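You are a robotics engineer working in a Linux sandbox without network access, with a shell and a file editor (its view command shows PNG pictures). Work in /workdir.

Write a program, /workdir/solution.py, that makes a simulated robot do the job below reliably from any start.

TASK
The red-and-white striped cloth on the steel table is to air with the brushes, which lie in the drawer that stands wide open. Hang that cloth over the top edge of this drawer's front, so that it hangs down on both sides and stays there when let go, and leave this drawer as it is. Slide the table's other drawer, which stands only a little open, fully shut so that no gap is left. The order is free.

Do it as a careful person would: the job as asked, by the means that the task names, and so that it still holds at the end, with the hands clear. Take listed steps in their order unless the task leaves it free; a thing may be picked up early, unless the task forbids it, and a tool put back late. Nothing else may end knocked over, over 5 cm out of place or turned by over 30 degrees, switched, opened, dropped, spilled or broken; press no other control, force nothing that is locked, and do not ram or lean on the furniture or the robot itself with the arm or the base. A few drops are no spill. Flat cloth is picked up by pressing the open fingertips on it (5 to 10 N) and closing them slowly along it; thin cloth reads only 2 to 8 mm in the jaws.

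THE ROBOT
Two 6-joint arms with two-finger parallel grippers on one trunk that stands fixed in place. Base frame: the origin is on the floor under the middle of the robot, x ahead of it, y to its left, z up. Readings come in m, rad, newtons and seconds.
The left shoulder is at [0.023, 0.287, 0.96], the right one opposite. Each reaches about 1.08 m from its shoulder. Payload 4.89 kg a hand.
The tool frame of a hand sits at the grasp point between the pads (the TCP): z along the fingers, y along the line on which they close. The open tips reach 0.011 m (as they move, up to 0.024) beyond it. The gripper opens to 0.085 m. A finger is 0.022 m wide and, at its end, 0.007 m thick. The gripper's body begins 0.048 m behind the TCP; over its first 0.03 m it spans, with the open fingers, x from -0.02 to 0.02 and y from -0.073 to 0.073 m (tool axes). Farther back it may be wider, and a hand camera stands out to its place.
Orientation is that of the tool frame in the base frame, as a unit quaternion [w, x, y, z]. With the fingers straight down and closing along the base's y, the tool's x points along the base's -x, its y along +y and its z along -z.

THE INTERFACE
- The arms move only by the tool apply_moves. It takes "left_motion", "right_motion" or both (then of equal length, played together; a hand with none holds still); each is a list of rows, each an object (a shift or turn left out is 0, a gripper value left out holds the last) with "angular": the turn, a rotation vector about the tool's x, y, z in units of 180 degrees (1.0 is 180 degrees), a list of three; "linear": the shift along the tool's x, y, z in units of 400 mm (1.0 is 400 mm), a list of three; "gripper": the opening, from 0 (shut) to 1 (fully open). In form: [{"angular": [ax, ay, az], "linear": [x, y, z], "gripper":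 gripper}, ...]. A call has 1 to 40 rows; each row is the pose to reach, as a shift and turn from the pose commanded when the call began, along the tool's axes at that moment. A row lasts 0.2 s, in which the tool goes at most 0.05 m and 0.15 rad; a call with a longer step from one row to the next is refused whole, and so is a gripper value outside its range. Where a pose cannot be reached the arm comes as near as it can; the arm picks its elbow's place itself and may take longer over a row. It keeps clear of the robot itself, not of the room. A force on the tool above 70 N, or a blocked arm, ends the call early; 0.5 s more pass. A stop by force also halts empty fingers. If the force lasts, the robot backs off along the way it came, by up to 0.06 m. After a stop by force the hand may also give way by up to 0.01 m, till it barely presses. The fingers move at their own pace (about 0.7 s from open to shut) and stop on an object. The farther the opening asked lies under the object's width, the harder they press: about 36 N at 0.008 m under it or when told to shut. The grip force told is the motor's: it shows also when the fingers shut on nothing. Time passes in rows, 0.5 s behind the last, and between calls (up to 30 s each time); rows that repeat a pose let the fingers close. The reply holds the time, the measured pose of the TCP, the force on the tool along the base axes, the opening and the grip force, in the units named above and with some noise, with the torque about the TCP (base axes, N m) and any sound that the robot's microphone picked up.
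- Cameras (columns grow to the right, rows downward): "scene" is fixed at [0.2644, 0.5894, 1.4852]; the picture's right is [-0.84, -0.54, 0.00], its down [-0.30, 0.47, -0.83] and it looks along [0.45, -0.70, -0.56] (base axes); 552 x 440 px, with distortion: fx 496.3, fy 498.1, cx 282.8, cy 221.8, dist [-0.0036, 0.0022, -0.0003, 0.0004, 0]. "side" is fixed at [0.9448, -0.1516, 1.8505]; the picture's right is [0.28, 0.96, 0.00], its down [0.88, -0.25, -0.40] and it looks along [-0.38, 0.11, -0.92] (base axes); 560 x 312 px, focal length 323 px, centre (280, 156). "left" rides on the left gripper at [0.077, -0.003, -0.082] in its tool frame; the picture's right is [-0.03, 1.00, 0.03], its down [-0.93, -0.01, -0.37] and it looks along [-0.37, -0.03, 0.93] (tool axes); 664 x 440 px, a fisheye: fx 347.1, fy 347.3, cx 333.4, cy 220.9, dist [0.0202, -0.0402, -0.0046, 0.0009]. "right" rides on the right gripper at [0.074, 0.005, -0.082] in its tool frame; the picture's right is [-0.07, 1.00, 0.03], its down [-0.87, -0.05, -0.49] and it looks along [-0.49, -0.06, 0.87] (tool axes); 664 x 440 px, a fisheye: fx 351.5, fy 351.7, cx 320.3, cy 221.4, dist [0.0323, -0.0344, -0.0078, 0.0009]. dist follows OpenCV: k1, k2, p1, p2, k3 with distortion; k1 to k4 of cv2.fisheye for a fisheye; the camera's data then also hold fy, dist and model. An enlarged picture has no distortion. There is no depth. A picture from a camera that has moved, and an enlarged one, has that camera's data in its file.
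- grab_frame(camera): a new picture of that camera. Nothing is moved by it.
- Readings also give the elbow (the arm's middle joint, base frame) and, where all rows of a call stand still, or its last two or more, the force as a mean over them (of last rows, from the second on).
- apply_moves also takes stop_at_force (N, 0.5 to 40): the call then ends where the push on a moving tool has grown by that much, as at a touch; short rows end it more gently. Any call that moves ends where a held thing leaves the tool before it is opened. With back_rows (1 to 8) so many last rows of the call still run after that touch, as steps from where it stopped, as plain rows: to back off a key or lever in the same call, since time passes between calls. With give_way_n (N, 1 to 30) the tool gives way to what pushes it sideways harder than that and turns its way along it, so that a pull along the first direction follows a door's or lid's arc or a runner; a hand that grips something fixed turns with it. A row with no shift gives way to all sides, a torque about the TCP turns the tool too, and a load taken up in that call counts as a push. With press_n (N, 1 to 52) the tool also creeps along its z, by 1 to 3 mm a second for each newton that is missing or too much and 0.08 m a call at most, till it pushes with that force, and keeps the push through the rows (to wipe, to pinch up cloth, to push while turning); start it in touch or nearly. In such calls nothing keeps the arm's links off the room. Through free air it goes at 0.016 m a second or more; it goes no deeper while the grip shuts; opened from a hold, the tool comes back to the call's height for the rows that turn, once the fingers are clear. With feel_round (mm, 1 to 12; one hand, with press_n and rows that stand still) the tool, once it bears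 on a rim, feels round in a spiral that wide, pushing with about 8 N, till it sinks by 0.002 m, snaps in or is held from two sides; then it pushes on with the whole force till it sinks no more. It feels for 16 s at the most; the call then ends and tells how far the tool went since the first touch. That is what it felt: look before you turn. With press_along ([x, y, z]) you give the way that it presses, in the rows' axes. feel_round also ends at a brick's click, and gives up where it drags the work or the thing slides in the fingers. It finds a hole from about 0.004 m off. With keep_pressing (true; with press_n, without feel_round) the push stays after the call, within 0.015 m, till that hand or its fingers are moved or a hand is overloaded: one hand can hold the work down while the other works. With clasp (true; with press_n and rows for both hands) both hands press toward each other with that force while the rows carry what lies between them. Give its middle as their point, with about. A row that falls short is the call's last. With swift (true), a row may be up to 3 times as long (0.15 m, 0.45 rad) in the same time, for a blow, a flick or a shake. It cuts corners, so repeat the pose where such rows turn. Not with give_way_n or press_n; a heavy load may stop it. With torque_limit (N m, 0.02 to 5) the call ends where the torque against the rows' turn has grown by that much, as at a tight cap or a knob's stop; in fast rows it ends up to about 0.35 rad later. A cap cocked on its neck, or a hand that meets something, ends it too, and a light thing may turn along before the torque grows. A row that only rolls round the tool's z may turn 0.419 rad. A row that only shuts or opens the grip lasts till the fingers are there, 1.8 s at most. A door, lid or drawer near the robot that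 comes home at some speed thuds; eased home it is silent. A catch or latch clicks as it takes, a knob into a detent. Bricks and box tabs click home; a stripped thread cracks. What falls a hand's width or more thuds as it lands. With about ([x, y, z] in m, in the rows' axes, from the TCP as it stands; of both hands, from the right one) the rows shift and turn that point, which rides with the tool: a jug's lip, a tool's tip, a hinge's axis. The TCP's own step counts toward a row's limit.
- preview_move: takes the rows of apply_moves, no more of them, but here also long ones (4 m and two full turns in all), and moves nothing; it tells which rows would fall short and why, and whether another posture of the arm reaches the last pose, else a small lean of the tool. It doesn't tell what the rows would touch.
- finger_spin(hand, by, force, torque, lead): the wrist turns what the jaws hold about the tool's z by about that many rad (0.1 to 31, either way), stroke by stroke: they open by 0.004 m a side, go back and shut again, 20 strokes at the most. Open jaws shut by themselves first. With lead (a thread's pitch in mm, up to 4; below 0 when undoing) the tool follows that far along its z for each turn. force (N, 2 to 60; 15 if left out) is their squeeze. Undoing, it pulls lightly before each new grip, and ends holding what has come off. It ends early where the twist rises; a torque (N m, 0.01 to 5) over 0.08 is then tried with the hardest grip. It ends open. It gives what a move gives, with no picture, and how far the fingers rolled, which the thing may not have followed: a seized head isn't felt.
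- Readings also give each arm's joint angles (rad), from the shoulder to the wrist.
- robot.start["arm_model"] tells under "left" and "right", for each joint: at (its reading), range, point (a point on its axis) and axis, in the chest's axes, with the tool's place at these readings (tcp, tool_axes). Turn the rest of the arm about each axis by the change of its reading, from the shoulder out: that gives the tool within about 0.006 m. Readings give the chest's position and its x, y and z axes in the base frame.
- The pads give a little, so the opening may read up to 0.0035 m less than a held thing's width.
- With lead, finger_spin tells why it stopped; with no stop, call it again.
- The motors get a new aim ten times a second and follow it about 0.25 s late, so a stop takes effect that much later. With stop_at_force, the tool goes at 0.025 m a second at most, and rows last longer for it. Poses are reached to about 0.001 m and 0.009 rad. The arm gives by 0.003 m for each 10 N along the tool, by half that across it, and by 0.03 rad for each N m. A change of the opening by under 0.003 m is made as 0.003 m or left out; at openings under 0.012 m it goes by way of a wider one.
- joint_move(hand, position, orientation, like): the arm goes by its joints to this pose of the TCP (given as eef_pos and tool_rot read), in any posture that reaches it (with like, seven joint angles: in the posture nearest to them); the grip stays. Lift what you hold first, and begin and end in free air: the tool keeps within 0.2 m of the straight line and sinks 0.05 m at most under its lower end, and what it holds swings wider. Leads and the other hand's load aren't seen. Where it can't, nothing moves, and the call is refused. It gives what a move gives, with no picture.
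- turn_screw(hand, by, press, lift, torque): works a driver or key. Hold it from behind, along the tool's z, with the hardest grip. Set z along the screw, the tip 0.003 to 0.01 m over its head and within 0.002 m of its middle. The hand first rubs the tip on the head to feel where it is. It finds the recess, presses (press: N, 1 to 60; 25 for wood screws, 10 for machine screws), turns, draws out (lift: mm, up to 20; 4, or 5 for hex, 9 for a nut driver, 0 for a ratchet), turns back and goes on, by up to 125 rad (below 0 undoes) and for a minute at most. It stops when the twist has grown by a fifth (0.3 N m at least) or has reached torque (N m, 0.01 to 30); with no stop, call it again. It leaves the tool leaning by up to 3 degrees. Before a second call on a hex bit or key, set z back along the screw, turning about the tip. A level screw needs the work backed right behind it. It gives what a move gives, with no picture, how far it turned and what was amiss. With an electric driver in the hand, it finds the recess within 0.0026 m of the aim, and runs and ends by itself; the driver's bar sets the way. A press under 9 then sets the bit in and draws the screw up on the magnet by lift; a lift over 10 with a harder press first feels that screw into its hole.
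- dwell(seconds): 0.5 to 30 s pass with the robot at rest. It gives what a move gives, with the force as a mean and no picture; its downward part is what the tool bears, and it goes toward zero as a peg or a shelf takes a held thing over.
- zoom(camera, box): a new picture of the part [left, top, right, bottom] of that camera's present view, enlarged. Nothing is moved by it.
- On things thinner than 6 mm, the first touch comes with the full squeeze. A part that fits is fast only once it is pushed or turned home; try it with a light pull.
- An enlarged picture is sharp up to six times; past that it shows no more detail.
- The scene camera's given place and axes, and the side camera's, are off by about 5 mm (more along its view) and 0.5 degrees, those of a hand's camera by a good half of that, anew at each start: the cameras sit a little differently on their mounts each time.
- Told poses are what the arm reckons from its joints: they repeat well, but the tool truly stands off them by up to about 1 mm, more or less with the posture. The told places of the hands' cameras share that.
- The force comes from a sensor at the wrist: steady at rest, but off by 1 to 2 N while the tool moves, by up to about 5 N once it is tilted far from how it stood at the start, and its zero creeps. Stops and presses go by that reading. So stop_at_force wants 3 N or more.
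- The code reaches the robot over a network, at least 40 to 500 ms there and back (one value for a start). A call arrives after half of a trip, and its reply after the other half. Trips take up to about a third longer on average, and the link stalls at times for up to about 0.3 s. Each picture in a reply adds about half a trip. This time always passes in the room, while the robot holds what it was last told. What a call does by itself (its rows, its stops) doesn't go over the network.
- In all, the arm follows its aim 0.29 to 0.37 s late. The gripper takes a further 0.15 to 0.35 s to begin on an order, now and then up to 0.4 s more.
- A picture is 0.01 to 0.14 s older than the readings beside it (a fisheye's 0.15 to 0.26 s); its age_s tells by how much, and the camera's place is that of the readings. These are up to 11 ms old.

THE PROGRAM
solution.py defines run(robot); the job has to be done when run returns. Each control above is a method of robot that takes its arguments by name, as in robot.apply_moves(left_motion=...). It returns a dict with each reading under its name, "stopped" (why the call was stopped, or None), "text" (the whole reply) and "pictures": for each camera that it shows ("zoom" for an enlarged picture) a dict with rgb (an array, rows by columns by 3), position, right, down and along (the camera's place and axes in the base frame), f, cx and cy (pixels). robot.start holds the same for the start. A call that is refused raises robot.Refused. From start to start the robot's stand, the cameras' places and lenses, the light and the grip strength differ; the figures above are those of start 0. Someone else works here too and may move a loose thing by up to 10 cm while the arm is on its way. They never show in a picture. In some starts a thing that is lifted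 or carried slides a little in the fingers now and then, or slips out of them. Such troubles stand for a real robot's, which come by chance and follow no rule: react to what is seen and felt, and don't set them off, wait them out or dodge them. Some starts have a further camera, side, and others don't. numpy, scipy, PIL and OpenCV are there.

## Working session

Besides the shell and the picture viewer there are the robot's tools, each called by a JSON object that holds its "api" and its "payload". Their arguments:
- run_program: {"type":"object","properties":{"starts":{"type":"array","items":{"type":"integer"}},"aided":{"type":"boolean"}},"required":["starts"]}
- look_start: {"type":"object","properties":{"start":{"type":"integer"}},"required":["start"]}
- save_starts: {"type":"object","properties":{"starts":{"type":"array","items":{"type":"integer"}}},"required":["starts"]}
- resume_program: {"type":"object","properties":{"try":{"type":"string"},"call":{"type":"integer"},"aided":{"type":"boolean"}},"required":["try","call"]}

Start 0 reads:
t: 0.0
left_eef_pos: [0.5409, 0.1463, 1.14]
left_tool_rot: [0.0, 0.0, 1.0, -0.001]
left_contact_force: [0.0, 0.0, 0.0]
left_ft_torque: [0.0, 0.0, 0.0]
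left_opening: 0.0851
left_finger_force: 0.1
left_joint angles: [0.272, 0.105, 0.0, 1.468, 1.574, 1.569, 0.272]
left_elbow: [0.1011, 0.401, 1.383]
right_eef_pos: [0.5333, -0.3751, 1.1921]
right_tool_rot: [0.0, 0.0, 1.0, 0.0]
right_contact_force: [0.0, 0.0, 0.0]
right_ft_torque: [0.0, 0.0, 0.0]
right_opening: 0.0851
right_finger_force: 0.0
right_joint angles: [-0.192, -0.077, 0.0, 1.518, 1.442, 1.571, -0.19]
right_elbow: [0.0289, -0.4068, 1.384]
chest position: [-0.0002, 0.0001, 0.9601]
chest axes: [[1.0, 0.0, 0.0], [0.0, 1.0, 0.0], [0.0, 0.0, 1.0]]
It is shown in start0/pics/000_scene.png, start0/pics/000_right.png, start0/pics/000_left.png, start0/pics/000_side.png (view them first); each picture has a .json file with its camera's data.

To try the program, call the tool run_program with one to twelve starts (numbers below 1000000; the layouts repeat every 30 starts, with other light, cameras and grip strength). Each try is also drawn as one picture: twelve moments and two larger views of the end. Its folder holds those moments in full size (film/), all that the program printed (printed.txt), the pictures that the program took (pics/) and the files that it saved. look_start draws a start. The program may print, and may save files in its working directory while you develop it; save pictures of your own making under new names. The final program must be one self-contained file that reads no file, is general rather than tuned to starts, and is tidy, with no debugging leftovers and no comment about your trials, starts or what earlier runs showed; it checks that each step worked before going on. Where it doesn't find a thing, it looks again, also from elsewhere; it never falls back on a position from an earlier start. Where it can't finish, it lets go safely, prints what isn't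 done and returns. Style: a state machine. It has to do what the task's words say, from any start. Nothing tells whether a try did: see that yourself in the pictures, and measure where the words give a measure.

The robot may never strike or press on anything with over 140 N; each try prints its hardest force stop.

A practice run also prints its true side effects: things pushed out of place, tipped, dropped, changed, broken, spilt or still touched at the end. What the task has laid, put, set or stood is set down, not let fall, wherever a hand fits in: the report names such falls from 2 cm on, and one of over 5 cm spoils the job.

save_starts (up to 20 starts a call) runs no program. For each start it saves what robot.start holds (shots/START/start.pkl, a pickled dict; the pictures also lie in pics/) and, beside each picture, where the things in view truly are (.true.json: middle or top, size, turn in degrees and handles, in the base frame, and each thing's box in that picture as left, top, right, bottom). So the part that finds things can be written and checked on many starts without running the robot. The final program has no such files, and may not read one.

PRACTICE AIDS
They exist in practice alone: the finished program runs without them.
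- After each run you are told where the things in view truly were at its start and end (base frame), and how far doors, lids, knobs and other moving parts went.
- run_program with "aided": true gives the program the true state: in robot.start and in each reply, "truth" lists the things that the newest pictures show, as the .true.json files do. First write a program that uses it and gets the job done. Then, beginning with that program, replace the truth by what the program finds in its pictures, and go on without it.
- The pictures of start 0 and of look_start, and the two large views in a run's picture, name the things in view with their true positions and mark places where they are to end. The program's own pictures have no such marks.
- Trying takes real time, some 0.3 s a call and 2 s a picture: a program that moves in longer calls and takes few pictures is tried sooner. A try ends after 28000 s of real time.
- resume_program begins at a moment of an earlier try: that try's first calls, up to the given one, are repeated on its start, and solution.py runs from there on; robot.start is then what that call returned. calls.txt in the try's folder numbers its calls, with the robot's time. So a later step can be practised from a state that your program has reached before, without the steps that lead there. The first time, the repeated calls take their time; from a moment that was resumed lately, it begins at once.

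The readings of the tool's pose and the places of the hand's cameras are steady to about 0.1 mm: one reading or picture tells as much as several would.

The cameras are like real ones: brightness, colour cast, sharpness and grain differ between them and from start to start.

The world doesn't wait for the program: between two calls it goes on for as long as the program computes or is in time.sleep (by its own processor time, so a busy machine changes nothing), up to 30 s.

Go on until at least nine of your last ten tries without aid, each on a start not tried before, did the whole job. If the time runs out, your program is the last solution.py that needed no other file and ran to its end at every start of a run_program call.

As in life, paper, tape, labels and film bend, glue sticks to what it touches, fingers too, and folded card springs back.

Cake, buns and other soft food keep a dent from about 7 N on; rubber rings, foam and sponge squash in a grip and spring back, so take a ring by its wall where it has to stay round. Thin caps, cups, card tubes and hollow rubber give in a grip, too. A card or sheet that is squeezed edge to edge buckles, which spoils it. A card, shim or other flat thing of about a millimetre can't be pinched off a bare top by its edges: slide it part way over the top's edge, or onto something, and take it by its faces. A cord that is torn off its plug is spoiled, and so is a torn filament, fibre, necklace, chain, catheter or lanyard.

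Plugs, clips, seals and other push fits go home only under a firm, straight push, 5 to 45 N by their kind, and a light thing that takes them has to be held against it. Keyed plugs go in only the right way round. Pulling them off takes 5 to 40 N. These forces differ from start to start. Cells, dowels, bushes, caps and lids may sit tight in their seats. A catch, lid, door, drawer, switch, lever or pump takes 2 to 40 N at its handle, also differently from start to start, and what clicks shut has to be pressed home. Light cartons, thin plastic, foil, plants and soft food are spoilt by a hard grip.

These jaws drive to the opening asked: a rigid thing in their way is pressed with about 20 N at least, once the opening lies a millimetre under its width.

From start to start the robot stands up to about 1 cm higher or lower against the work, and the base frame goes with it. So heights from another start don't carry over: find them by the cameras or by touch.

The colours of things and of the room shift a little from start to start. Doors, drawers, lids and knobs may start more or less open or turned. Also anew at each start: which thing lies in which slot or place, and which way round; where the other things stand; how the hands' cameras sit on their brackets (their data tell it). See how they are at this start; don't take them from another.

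```bash
cd /workdir && ls -laR . | head -50 && cat start0/pics/*.json
```

```text
.:
total 16
drwxr-xr-x  4 agent agent 4096 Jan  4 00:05 .
drwxr-xr-x 22 root  root  4096 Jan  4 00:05 ..
drwxr-xr-x  2 agent agent 4096 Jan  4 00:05 pics
drwxr-xr-x  3 agent agent 4096 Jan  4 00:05 start0

./pics:
total 8
drwxr-xr-x 2 agent agent 4096 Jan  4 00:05 .
drwxr-xr-x 4 agent agent 4096 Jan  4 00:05 ..

./start0:
total 12
drwxr-xr-x 3 agent agent 4096 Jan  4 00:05 .
drwxr-xr-x 4 agent agent 4096 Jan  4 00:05 ..
drwxr-xr-x 2 agent agent 4096 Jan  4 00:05 pics

./start0/pics:
total 1484
drwxr-xr-x 2 agent agent   4096 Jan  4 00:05 .
drwxr-xr-x 3 agent agent   4096 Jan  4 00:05 ..
-rw-r--r-- 1 agent agent    276 Jan  1  1970 000_left.json
-rw-r--r-- 1 agent agent 431505 Jan  1  1970 000_left.png
-rw-r--r-- 1 agent agent    277 Jan  1  1970 000_right.json
-rw-r--r-- 1 agent agent 450556 Jan  1  1970 000_right.png
-rw-r--r-- 1 agent agent    278 Jan  1  1970 000_scene.json
-rw-r--r-- 1 agent agent 341625 Jan  1  1970 000_scene.png
-rw-r--r-- 1 agent agent    198 Jan  1  1970 000_side.json
-rw-r--r-- 1 agent agent 262999 Jan  1  1970 000_side.png
{"position": [0.4642, 0.1435, 1.2228], "right": [0.0246, 0.9993, -0.0273], "down": [0.928, -0.0126, 0.3724], "along": [0.3718, -0.0345, -0.9277], "f": 347.1, "cx": 333.4, "cy": 220.9, "fy": 347.3, "dist": [0.0202, -0.0402, -0.0046, 0.0009], "model": "fisheye", "age_s": 0.209}{"position": [0.4581, -0.371, 1.2726], "right": [0.0716, 0.9969, -0.0315], "down": [0.8691, -0.0468, 0.4923], "along": [0.4893, -0.0626, -0.8699], "f": 351.5, "cx": 320.3, "cy": 221.4, "fy": 351.7, "dist": [0.0323, -0.0344, -0.0078, 0.0009], "model": "fisheye", "age_s": 0.174}{"position": [0.2644, 0.5894, 1.4852], "right": [-0.8447, -0.5353, 0.0], "down": [-0.2971, 0.4689,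 -0.8318], "along": [0.4452, -0.7026, -0.5551], "f": 496.3, "cx": 282.8, "cy": 221.8, "fy": 498.1, "dist": [-0.0036, 0.0022, -0.0003, 0.0004, 0], "model": "radial", "age_s": 0.059}{"position": [0.9448, -0.1516, 1.8505], "right": [0.2777, 0.9607, 0.0], "down": [0.8812, -0.2547, -0.3982], "along": [-0.3825, 0.1106, -0.9173], "f": 323.1, "cx": 280.0, "cy": 156.0, "age_s": 0.061}
```

View /workdir/start0/pics/000_scene.png

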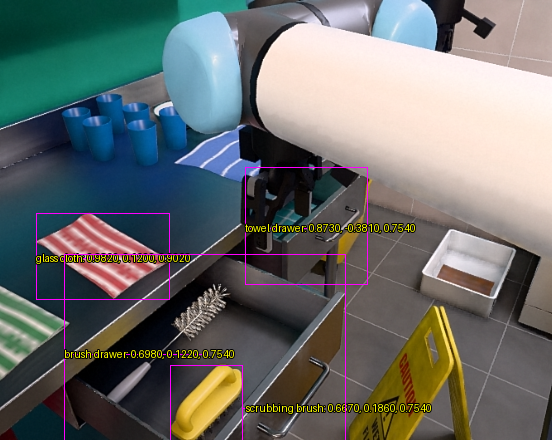

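View /workdir/start0/pics/000_right.png

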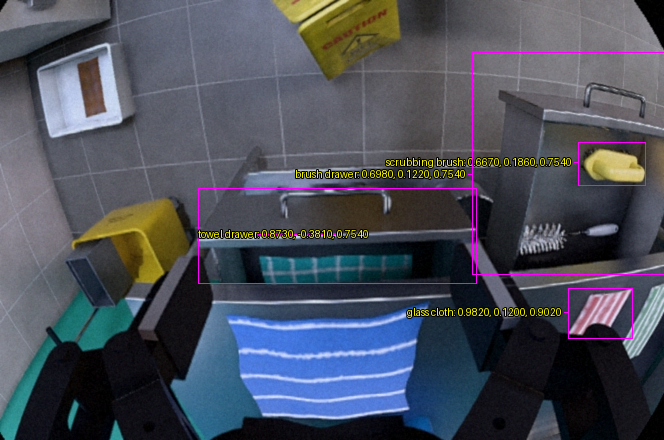

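View /workdir/start0/pics/000_left.png

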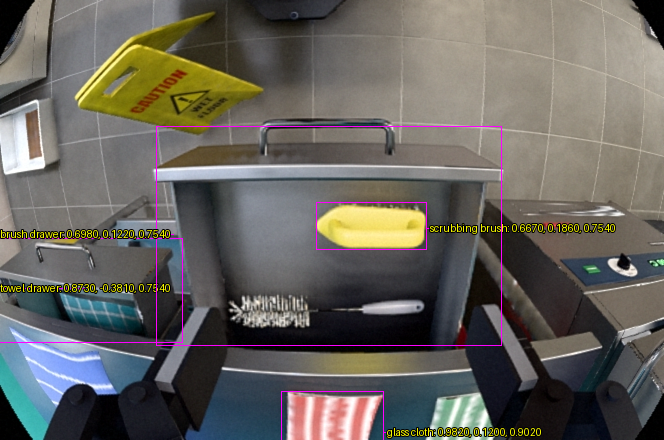

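View /workdir/start0/pics/000_side.png

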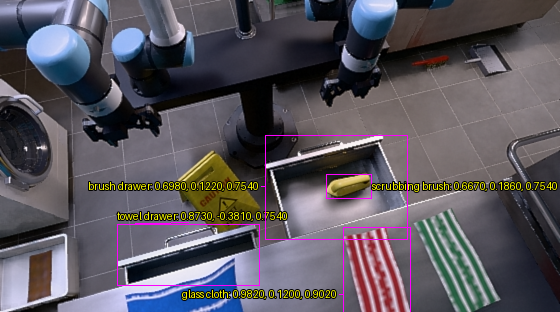

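{"api": "save_starts", "payload": {"starts": [0,1,2,3,4,5,6,7,8,9,10,11,12,13,14,15,16,17,18,19]}}

```text
shots/0: start.pkl, pics/000_scene.true.json, pics/000_right.true.json, pics/000_left.true.json, pics/000_side.true.json
shots/1: start.pkl, pics/000_scene.true.json, pics/000_right.true.json, pics/000_left.true.json, pics/000_side.true.json
shots/2: start.pkl, pics/000_scene.true.json, pics/000_right.true.json, pics/000_left.true.json, pics/000_side.true.json
shots/3: start.pkl, pics/000_scene.true.json, pics/000_right.true.json, pics/000_left.true.json, pics/000_side.true.json
shots/4: start.pkl, pics/000_scene.true.json, pics/000_right.true.json, pics/000_left.true.json, pics/000_side.true.json
shots/5: start.pkl, pics/000_scene.true.json, pics/000_right.true.json, pics/000_left.true.json, pics/000_side.true.json
shots/6: start.pkl, pics/000_scene.true.json, pics/000_right.true.json, pics/000_left.true.json, pics/000_side.true.json
shots/7: start.pkl, pics/000_scene.true.json, pics/000_right.true.json, pics/000_left.true.json, pics/000_side.true.json
shots/8: start.pkl, pics/000_scene.true.json, pics/000_right.true.json, pics/000_left.true.json, pics/000_side.true.json
shots/9: start.pkl, pics/000_scene.true.json, pics/000_right.true.json, pics/000_left.true.json, pics/000_side.true.json
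shots/10: start.pkl, pics/000_scene.true.json, pics/000_right.true.json, pics/000_left.true.json, pics/000_side.true.json
shots/11: start.pkl, pics/000_scene.true.json, pics/000_right.true.json, pics/000_left.true.json, pics/000_side.true.json
shots/12: start.pkl, pics/000_scene.true.json, pics/000_right.true.json, pics/000_left.true.json, pics/000_side.true.json
shots/13: start.pkl, pics/000_scene.true.json, pics/000_right.true.json, pics/000_left.true.json, pics/000_side.true.json
shots/14: start.pkl, pics/000_scene.true.json, pics/000_right.true.json, pics/000_left.true.json, pics/000_side.true.json
shots/15: start.pkl, pics/000_scene.true.json, pics/000_right.true.json, pics/000_left.true.json, pics/000_side.true.json
shots/16: start.pkl, pics/000_scene.true.json, pics/000_right.true.json, pics/000_left.true.json, pics/000_side.true.json
shots/17: start.pkl, pics/000_scene.true.json, pics/000_right.true.json, pics/000_left.true.json, pics/000_side.true.json
shots/18: start.pkl, pics/000_scene.true.json, pics/000_right.true.json, pics/000_left.true.json, pics/000_side.true.json
shots/19: start.pkl, pics/000_scene.true.json, pics/000_right.true.json, pics/000_left.true.json, pics/000_side.true.json
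```

```bash
cd /workdir && ls shots/0 shots/0/pics; cat shots/0/pics/*.true.json; echo; python3 -c "
import pickle
d=pickle.load(open('shots/0/start.pkl','rb'))
for k,v in d.items():
    if k=='pictures':
        for c,p in v.items(): print(c,{a:(b.shape if a=='rgb' else b) for a,b in p.items()})
    else: print(k,repr(v))
"; nproc; python3 -c "import cv2,scipy,numpy;print(cv2.__version__,scipy.__version__,numpy.__version__)"; pip list 2>/dev/null
```

```text
shots/0:
pics
start.pkl

shots/0/pics:
000_left.json
000_left.png
000_left.true.json
000_right.json
000_right.png
000_right.true.json
000_scene.json
000_scene.png
000_scene.true.json
000_side.json
000_side.png
000_side.true.json
{"time_s": 0.0, "things": [{"name": "towel drawer", "centre": [0.873, -0.381, 0.754], "handles": [[0.685, -0.378, 0.789]], "moves": "slides", "axis": [-1.0, 0.02, 0.0], "now": 0.1, "shut_open": [0.0, 0.336], "box": [-5, 238, 182, 342]}, {"name": "glass cloth", "centre": [0.982, 0.12, 0.902], "corners": [[1.116, 0.166, 0.902], [0.856, 0.198, 0.902], [0.848, 0.067, 0.902], [1.106, 0.037, 0.902]], "top_z": 0.909, "own_corners": [[0.856, 0.198, 0.902], [0.856, 0.192, 0.903], [1.114, 0.163, 0.903], [1.116, 0.166, 0.902]], "lies_open": 0.56, "box": [281, 391, 383, 475]}, {"name": "scrubbing brush", "centre": [0.667, 0.186, 0.754], "size": [0.163, 0.063, 0.084], "yaw": -91.0, "tilt": 0, "foot_top_z": [0.712, 0.796], "handles": [[0.667, 0.195, 0.787]], "box": [316, 202, 426, 249]}, {"name": "brush drawer", "centre": [0.698, 0.122, 0.754], "handles": [[0.51, 0.125, 0.789]], "moves": "slides", "axis": [-1.0, 0.02, 0.0], "now": 0.2832, "shut_open": [0.0, 0.336], "box": [156, 126, 501, 345]}]}{"time_s": 0.0, "things": [{"name": "towel drawer", "centre": [0.873, -0.381, 0.754], "handles": [[0.685, -0.378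, 0.789]], "moves": "slides", "axis": [-1.0, 0.02, 0.0], "now": 0.1, "shut_open": [0.0, 0.336], "box": [198, 188, 476, 283]}, {"name": "glass cloth", "centre": [0.982, 0.12, 0.902], "corners": [[1.116, 0.166, 0.902], [0.856, 0.198, 0.902], [0.848, 0.067, 0.902], [1.106, 0.037, 0.902]], "top_z": 0.909, "own_corners": [[0.856, 0.198, 0.902], [0.856, 0.192, 0.903], [1.114, 0.163, 0.903], [1.116, 0.166, 0.902]], "lies_open": 0.56, "box": [568, 288, 632, 338]}, {"name": "scrubbing brush", "centre": [0.667, 0.186, 0.754], "size": [0.163, 0.063, 0.084], "yaw": -91.0, "tilt": 0, "foot_top_z": [0.712, 0.796], "handles": [[0.667, 0.195, 0.787]], "box": [578, 142, 645, 185]}, {"name": "brush drawer", "centre": [0.698, 0.122, 0.754], "handles": [[0.51, 0.125, 0.789]], "moves": "slides", "axis": [-1.0, 0.02, 0.0], "now": 0.2832, "shut_open": [0.0, 0.336], "box": [472, 52, 695, 274]}]}{"time_s": 0.0, "things": [{"name": "towel drawer", "centre": [0.873, -0.381, 0.754], "handles": [[0.685, -0.378, 0.789]], "moves": "slides", "axis": [-1.0, 0.02, 0.0], "now": 0.1, "shut_open": [0.0, 0.336], "box": [245, 167, 367, 284]}, {"name": "glass cloth", "centre": [0.982, 0.12, 0.902], "corners": [[1.116, 0.166, 0.902], [0.856, 0.198, 0.902], [0.848, 0.067, 0.902], [1.106, 0.037, 0.902]], "top_z": 0.909, "own_corners": [[0.856, 0.198, 0.902], [0.856, 0.192, 0.903], [1.114, 0.163, 0.903], [1.116, 0.166, 0.902]], "lies_open": 0.56, "box": [36, 213, 169, 299]}, {"name": "scrubbing brush", "centre": [0.667, 0.186, 0.754], "size": [0.163, 0.063, 0.084], "yaw": -91.0, "tilt": 0, "foot_top_z": [0.712, 0.796], "handles": [[0.667, 0.195, 0.787]], "box": [170, 365, 242, 451]}, {"name": "brush drawer", "centre": [0.698, 0.122, 0.754], "handles": [[0.51, 0.125, 0.789]], "moves": "slides", "axis": [-1.0, 0.02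, 0.0], "now": 0.2832, "shut_open": [0.0, 0.336], "box": [64, 254, 345, 451]}]}{"time_s": 0.0, "things": [{"name": "towel drawer", "centre": [0.873, -0.381, 0.754], "handles": [[0.685, -0.378, 0.789]], "moves": "slides", "axis": [-1.0, 0.02, 0.0], "now": 0.1, "shut_open": [0.0, 0.336], "box": [117, 224, 259, 285]}, {"name": "glass cloth", "centre": [0.982, 0.12, 0.902], "corners": [[1.116, 0.166, 0.902], [0.856, 0.198, 0.902], [0.848, 0.067, 0.902], [1.106, 0.037, 0.902]], "top_z": 0.909, "own_corners": [[0.856, 0.198, 0.902], [0.856, 0.192, 0.903], [1.114, 0.163, 0.903], [1.116, 0.166, 0.902]], "lies_open": 0.56, "box": [343, 227, 410, 312]}, {"name": "scrubbing brush", "centre": [0.667, 0.186, 0.754], "size": [0.163, 0.063, 0.084], "yaw": -91.0, "tilt": 0, "foot_top_z": [0.712, 0.796], "handles": [[0.667, 0.195, 0.787]], "box": [326, 174, 371, 198]}, {"name": "brush drawer", "centre": [0.698, 0.122, 0.754], "handles": [[0.51, 0.125, 0.789]], "moves": "slides", "axis": [-1.0, 0.02, 0.0], "now": 0.2832, "shut_open": [0.0, 0.336], "box": [265, 135, 407, 239]}]}
stopped None
text 't: 0.0\nleft_eef_pos: [0.5409, 0.1463, 1.14]\nleft_tool_rot: [0.0, 0.0, 1.0, -0.001]\nleft_contact_force: [0.0, 0.0, 0.0]\nleft_ft_torque: [0.0, 0.0, 0.0]\nleft_opening: 0.0851\nleft_finger_force: 0.1\nleft_joint angles: [0.272, 0.105, 0.0, 1.468, 1.574, 1.569, 0.272]\nleft_elbow: [0.1011, 0.401, 1.383]\nright_eef_pos: [0.5333, -0.3751, 1.1921]\nright_tool_rot: [0.0, 0.0, 1.0, 0.0]\nright_contact_force: [0.0, 0.0, 0.0]\nright_ft_torque: [0.0, 0.0, 0.0]\nright_opening: 0.0851\nright_finger_force: 0.0\nright_joint angles: [-0.192, -0.077, 0.0, 1.518, 1.442, 1.571, -0.19]\nright_elbow: [0.0289, -0.4068, 1.384]\nchest position: [-0.0002, 0.0001, 0.9601]\nchest axes: [[1.0, 0.0, 0.0], [0.0, 1.0, 0.0],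 [0.0, 0.0, 1.0]]'
t 0.0
left_eef_pos [0.5409, 0.1463, 1.14]
left_tool_rot [0.0, 0.0, 1.0, -0.001]
left_contact_force [0.0, 0.0, 0.0]
left_ft_torque [0.0, 0.0, 0.0]
left_opening 0.0851
left_finger_force 0.1
left_joint angles [0.272, 0.105, 0.0, 1.468, 1.574, 1.569, 0.272]
left_elbow [0.1011, 0.401, 1.383]
right_eef_pos [0.5333, -0.3751, 1.1921]
right_tool_rot [0.0, 0.0, 1.0, 0.0]
right_contact_force [0.0, 0.0, 0.0]
right_ft_torque [0.0, 0.0, 0.0]
right_opening 0.0851
right_finger_force 0.0
right_joint angles [-0.192, -0.077, 0.0, 1.518, 1.442, 1.571, -0.19]
right_elbow [0.0289, -0.4068, 1.384]
chest position [-0.0002, 0.0001, 0.9601]
chest axes [[1.0, 0.0, 0.0], [0.0, 1.0, 0.0], [0.0, 0.0, 1.0]]
scene {'position': array([0.2644, 0.5894, 1.4852]), 'right': array([-0.8447, -0.5353,  0.    ]), 'down': array([-0.2971,  0.4689, -0.8318]), 'along': array([ 0.4452, -0.7026, -0.5551]), 'f': 496.3, 'cx': 282.8, 'cy': 221.8, 'fy': 498.1, 'dist': array([-0.0036,  0.0022, -0.0003,  0.0004,  0.    ]), 'model': 'radial', 'age_s': 0.059, 'rgb': (440, 552, 3)}
right {'position': array([ 0.4581, -0.371 ,  1.2726]), 'right': array([ 0.0716,  0.9969, -0.0315]), 'down': array([ 0.8691, -0.0468,  0.4923]), 'along': array([ 0.4893, -0.0626, -0.8699]), 'f': 351.5, 'cx': 320.3, 'cy': 221.4, 'fy': 351.7, 'dist': array([ 0.0323, -0.0344, -0.0078,  0.0009]), 'model': 'fisheye', 'age_s': 0.174, 'rgb': (440, 664, 3)}
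left {'position': array([0.4642, 0.1435, 1.2228]), 'right': array([ 0.0246,  0.9993, -0.0273]), 'down': array([ 0.928 , -0.0126,  0.3724]), 'along': array([ 0.3718, -0.0345, -0.9277]), 'f': 347.1, 'cx': 333.4, 'cy': 220.9, 'fy': 347.3, 'dist': array([ 0.0202, -0.0402, -0.0046,  0.0009]), 'model': 'fisheye', 'age_s': 0.209, 'rgb': (440, 664, 3)}
side {'position': array([ 0.9448, -0.1516,  1.8505]), 'right': array([0.2777, 0.9607, 0.    ]), 'down': array([ 0.8812, -0.2547, -0.3982]), 'along': array([-0.3825,  0.1106, -0.9173]), 'f': 323.1, 'cx': 280.0, 'cy': 156.0, 'age_s': 0.061, 'rgb': (312, 560, 3)}
arm_model {'left': {'at': [0.27175, 0.10542, 0.0, 1.4673, 1.57341, 1.56905, 0.27192], 'range': [[-2.96706, 2.96706], [-1.65806, 1.95477], [0.0, 0.0], [0.03491, 2.86234], [-1.15192, 4.76475], [-2.96706, 2.96706], [-3.05433, 3.05433]], 'point': [[0.06, 0.42, 0.0], [0.023, 0.2871, 0.0], [0.023, 0.2871, 0.0], [0.1012, 0.4012, 0.4226], [0.4788, 0.296, 0.4218], [0.4447, 0.1737, 0.4218], [0.5411, 0.1467, 0.3219]], 'axis': [[0.0, 0.0, -1.0], [0.2684, 0.9633, 0.0], [0.0, 0.0, 0.0], [0.2684, 0.9633, 0.0], [-0.2684, -0.9633, 0.0], [0.9633, -0.2684, 0.0006], [-0.0001, 0.0018, 1.0]], 'slides': [False, False, False, False, False, False, False], 'tcp': [0.5411, 0.1464, 0.1799], 'tool_axes': [[-1.0, -0.0001, -0.0001], [-0.0001, 1.0, -0.0018], [0.0001, -0.0018, -1.0]]}, 'right': {'at': [-0.19164, -0.07697, 0.0, 1.51879, 1.44147, 1.57062, -0.19111], 'range': [[-2.96706, 2.96706], [-1.65806, 1.95477], [0.0, 0.0], [0.03491, 2.86234], [-1.15192, 4.76475], [-2.96706, 2.96706], [-3.05433, 3.05433]], 'point': [[0.06, -0.42, 0.0], [0.0863, -0.2845, 0.0], [0.0863, -0.2845, 0.0], [0.0292, -0.4069, 0.4237], [0.4109, -0.4809, 0.4742], [0.4351, -0.3562, 0.4742], [0.5332, -0.3753, 0.3741]], 'axis': [[0.0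, 0.0, 1.0], [0.1904, 0.9817, 0.0], [0.0, 0.0, 0.0], [0.1904, 0.9817, 0.0], [-0.1904, -0.9817, 0.0], [-0.9817, 0.1904, 0.0003], [-0.0002, 0.0003, -1.0]], 'slides': [False, False, False, False, False, False, False], 'tcp': [0.5332, -0.3752, 0.2321], 'tool_axes': [[-1.0, 0.0004, 0.0002], [0.0004, 1.0, 0.0003], [-0.0002, 0.0003, -1.0]]}}
2
4.12.0 1.16.1 2.3.5
```

{"api": "save_starts", "payload": {"starts": [20,21,22,23,24,25,26,27,28,29]}}

```text
shots/20: start.pkl, pics/000_scene.true.json, pics/000_right.true.json, pics/000_left.true.json, pics/000_side.true.json
shots/21: start.pkl, pics/000_scene.true.json, pics/000_right.true.json, pics/000_left.true.json, pics/000_side.true.json
shots/22: start.pkl, pics/000_scene.true.json, pics/000_right.true.json, pics/000_left.true.json, pics/000_side.true.json
shots/23: start.pkl, pics/000_scene.true.json, pics/000_right.true.json, pics/000_left.true.json, pics/000_side.true.json
shots/24: start.pkl, pics/000_scene.true.json, pics/000_right.true.json, pics/000_left.true.json, pics/000_side.true.json
shots/25: start.pkl, pics/000_scene.true.json, pics/000_right.true.json, pics/000_left.true.json, pics/000_side.true.json
shots/26: start.pkl, pics/000_scene.true.json, pics/000_right.true.json, pics/000_left.true.json, pics/000_side.true.json
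shots/27: start.pkl, pics/000_scene.true.json, pics/000_right.true.json, pics/000_left.true.json, pics/000_side.true.json
shots/28: start.pkl, pics/000_scene.true.json, pics/000_right.true.json, pics/000_left.true.json, pics/000_side.true.json
shots/29: start.pkl, pics/000_scene.true.json, pics/000_right.true.json, pics/000_left.true.json, pics/000_side.true.json
```

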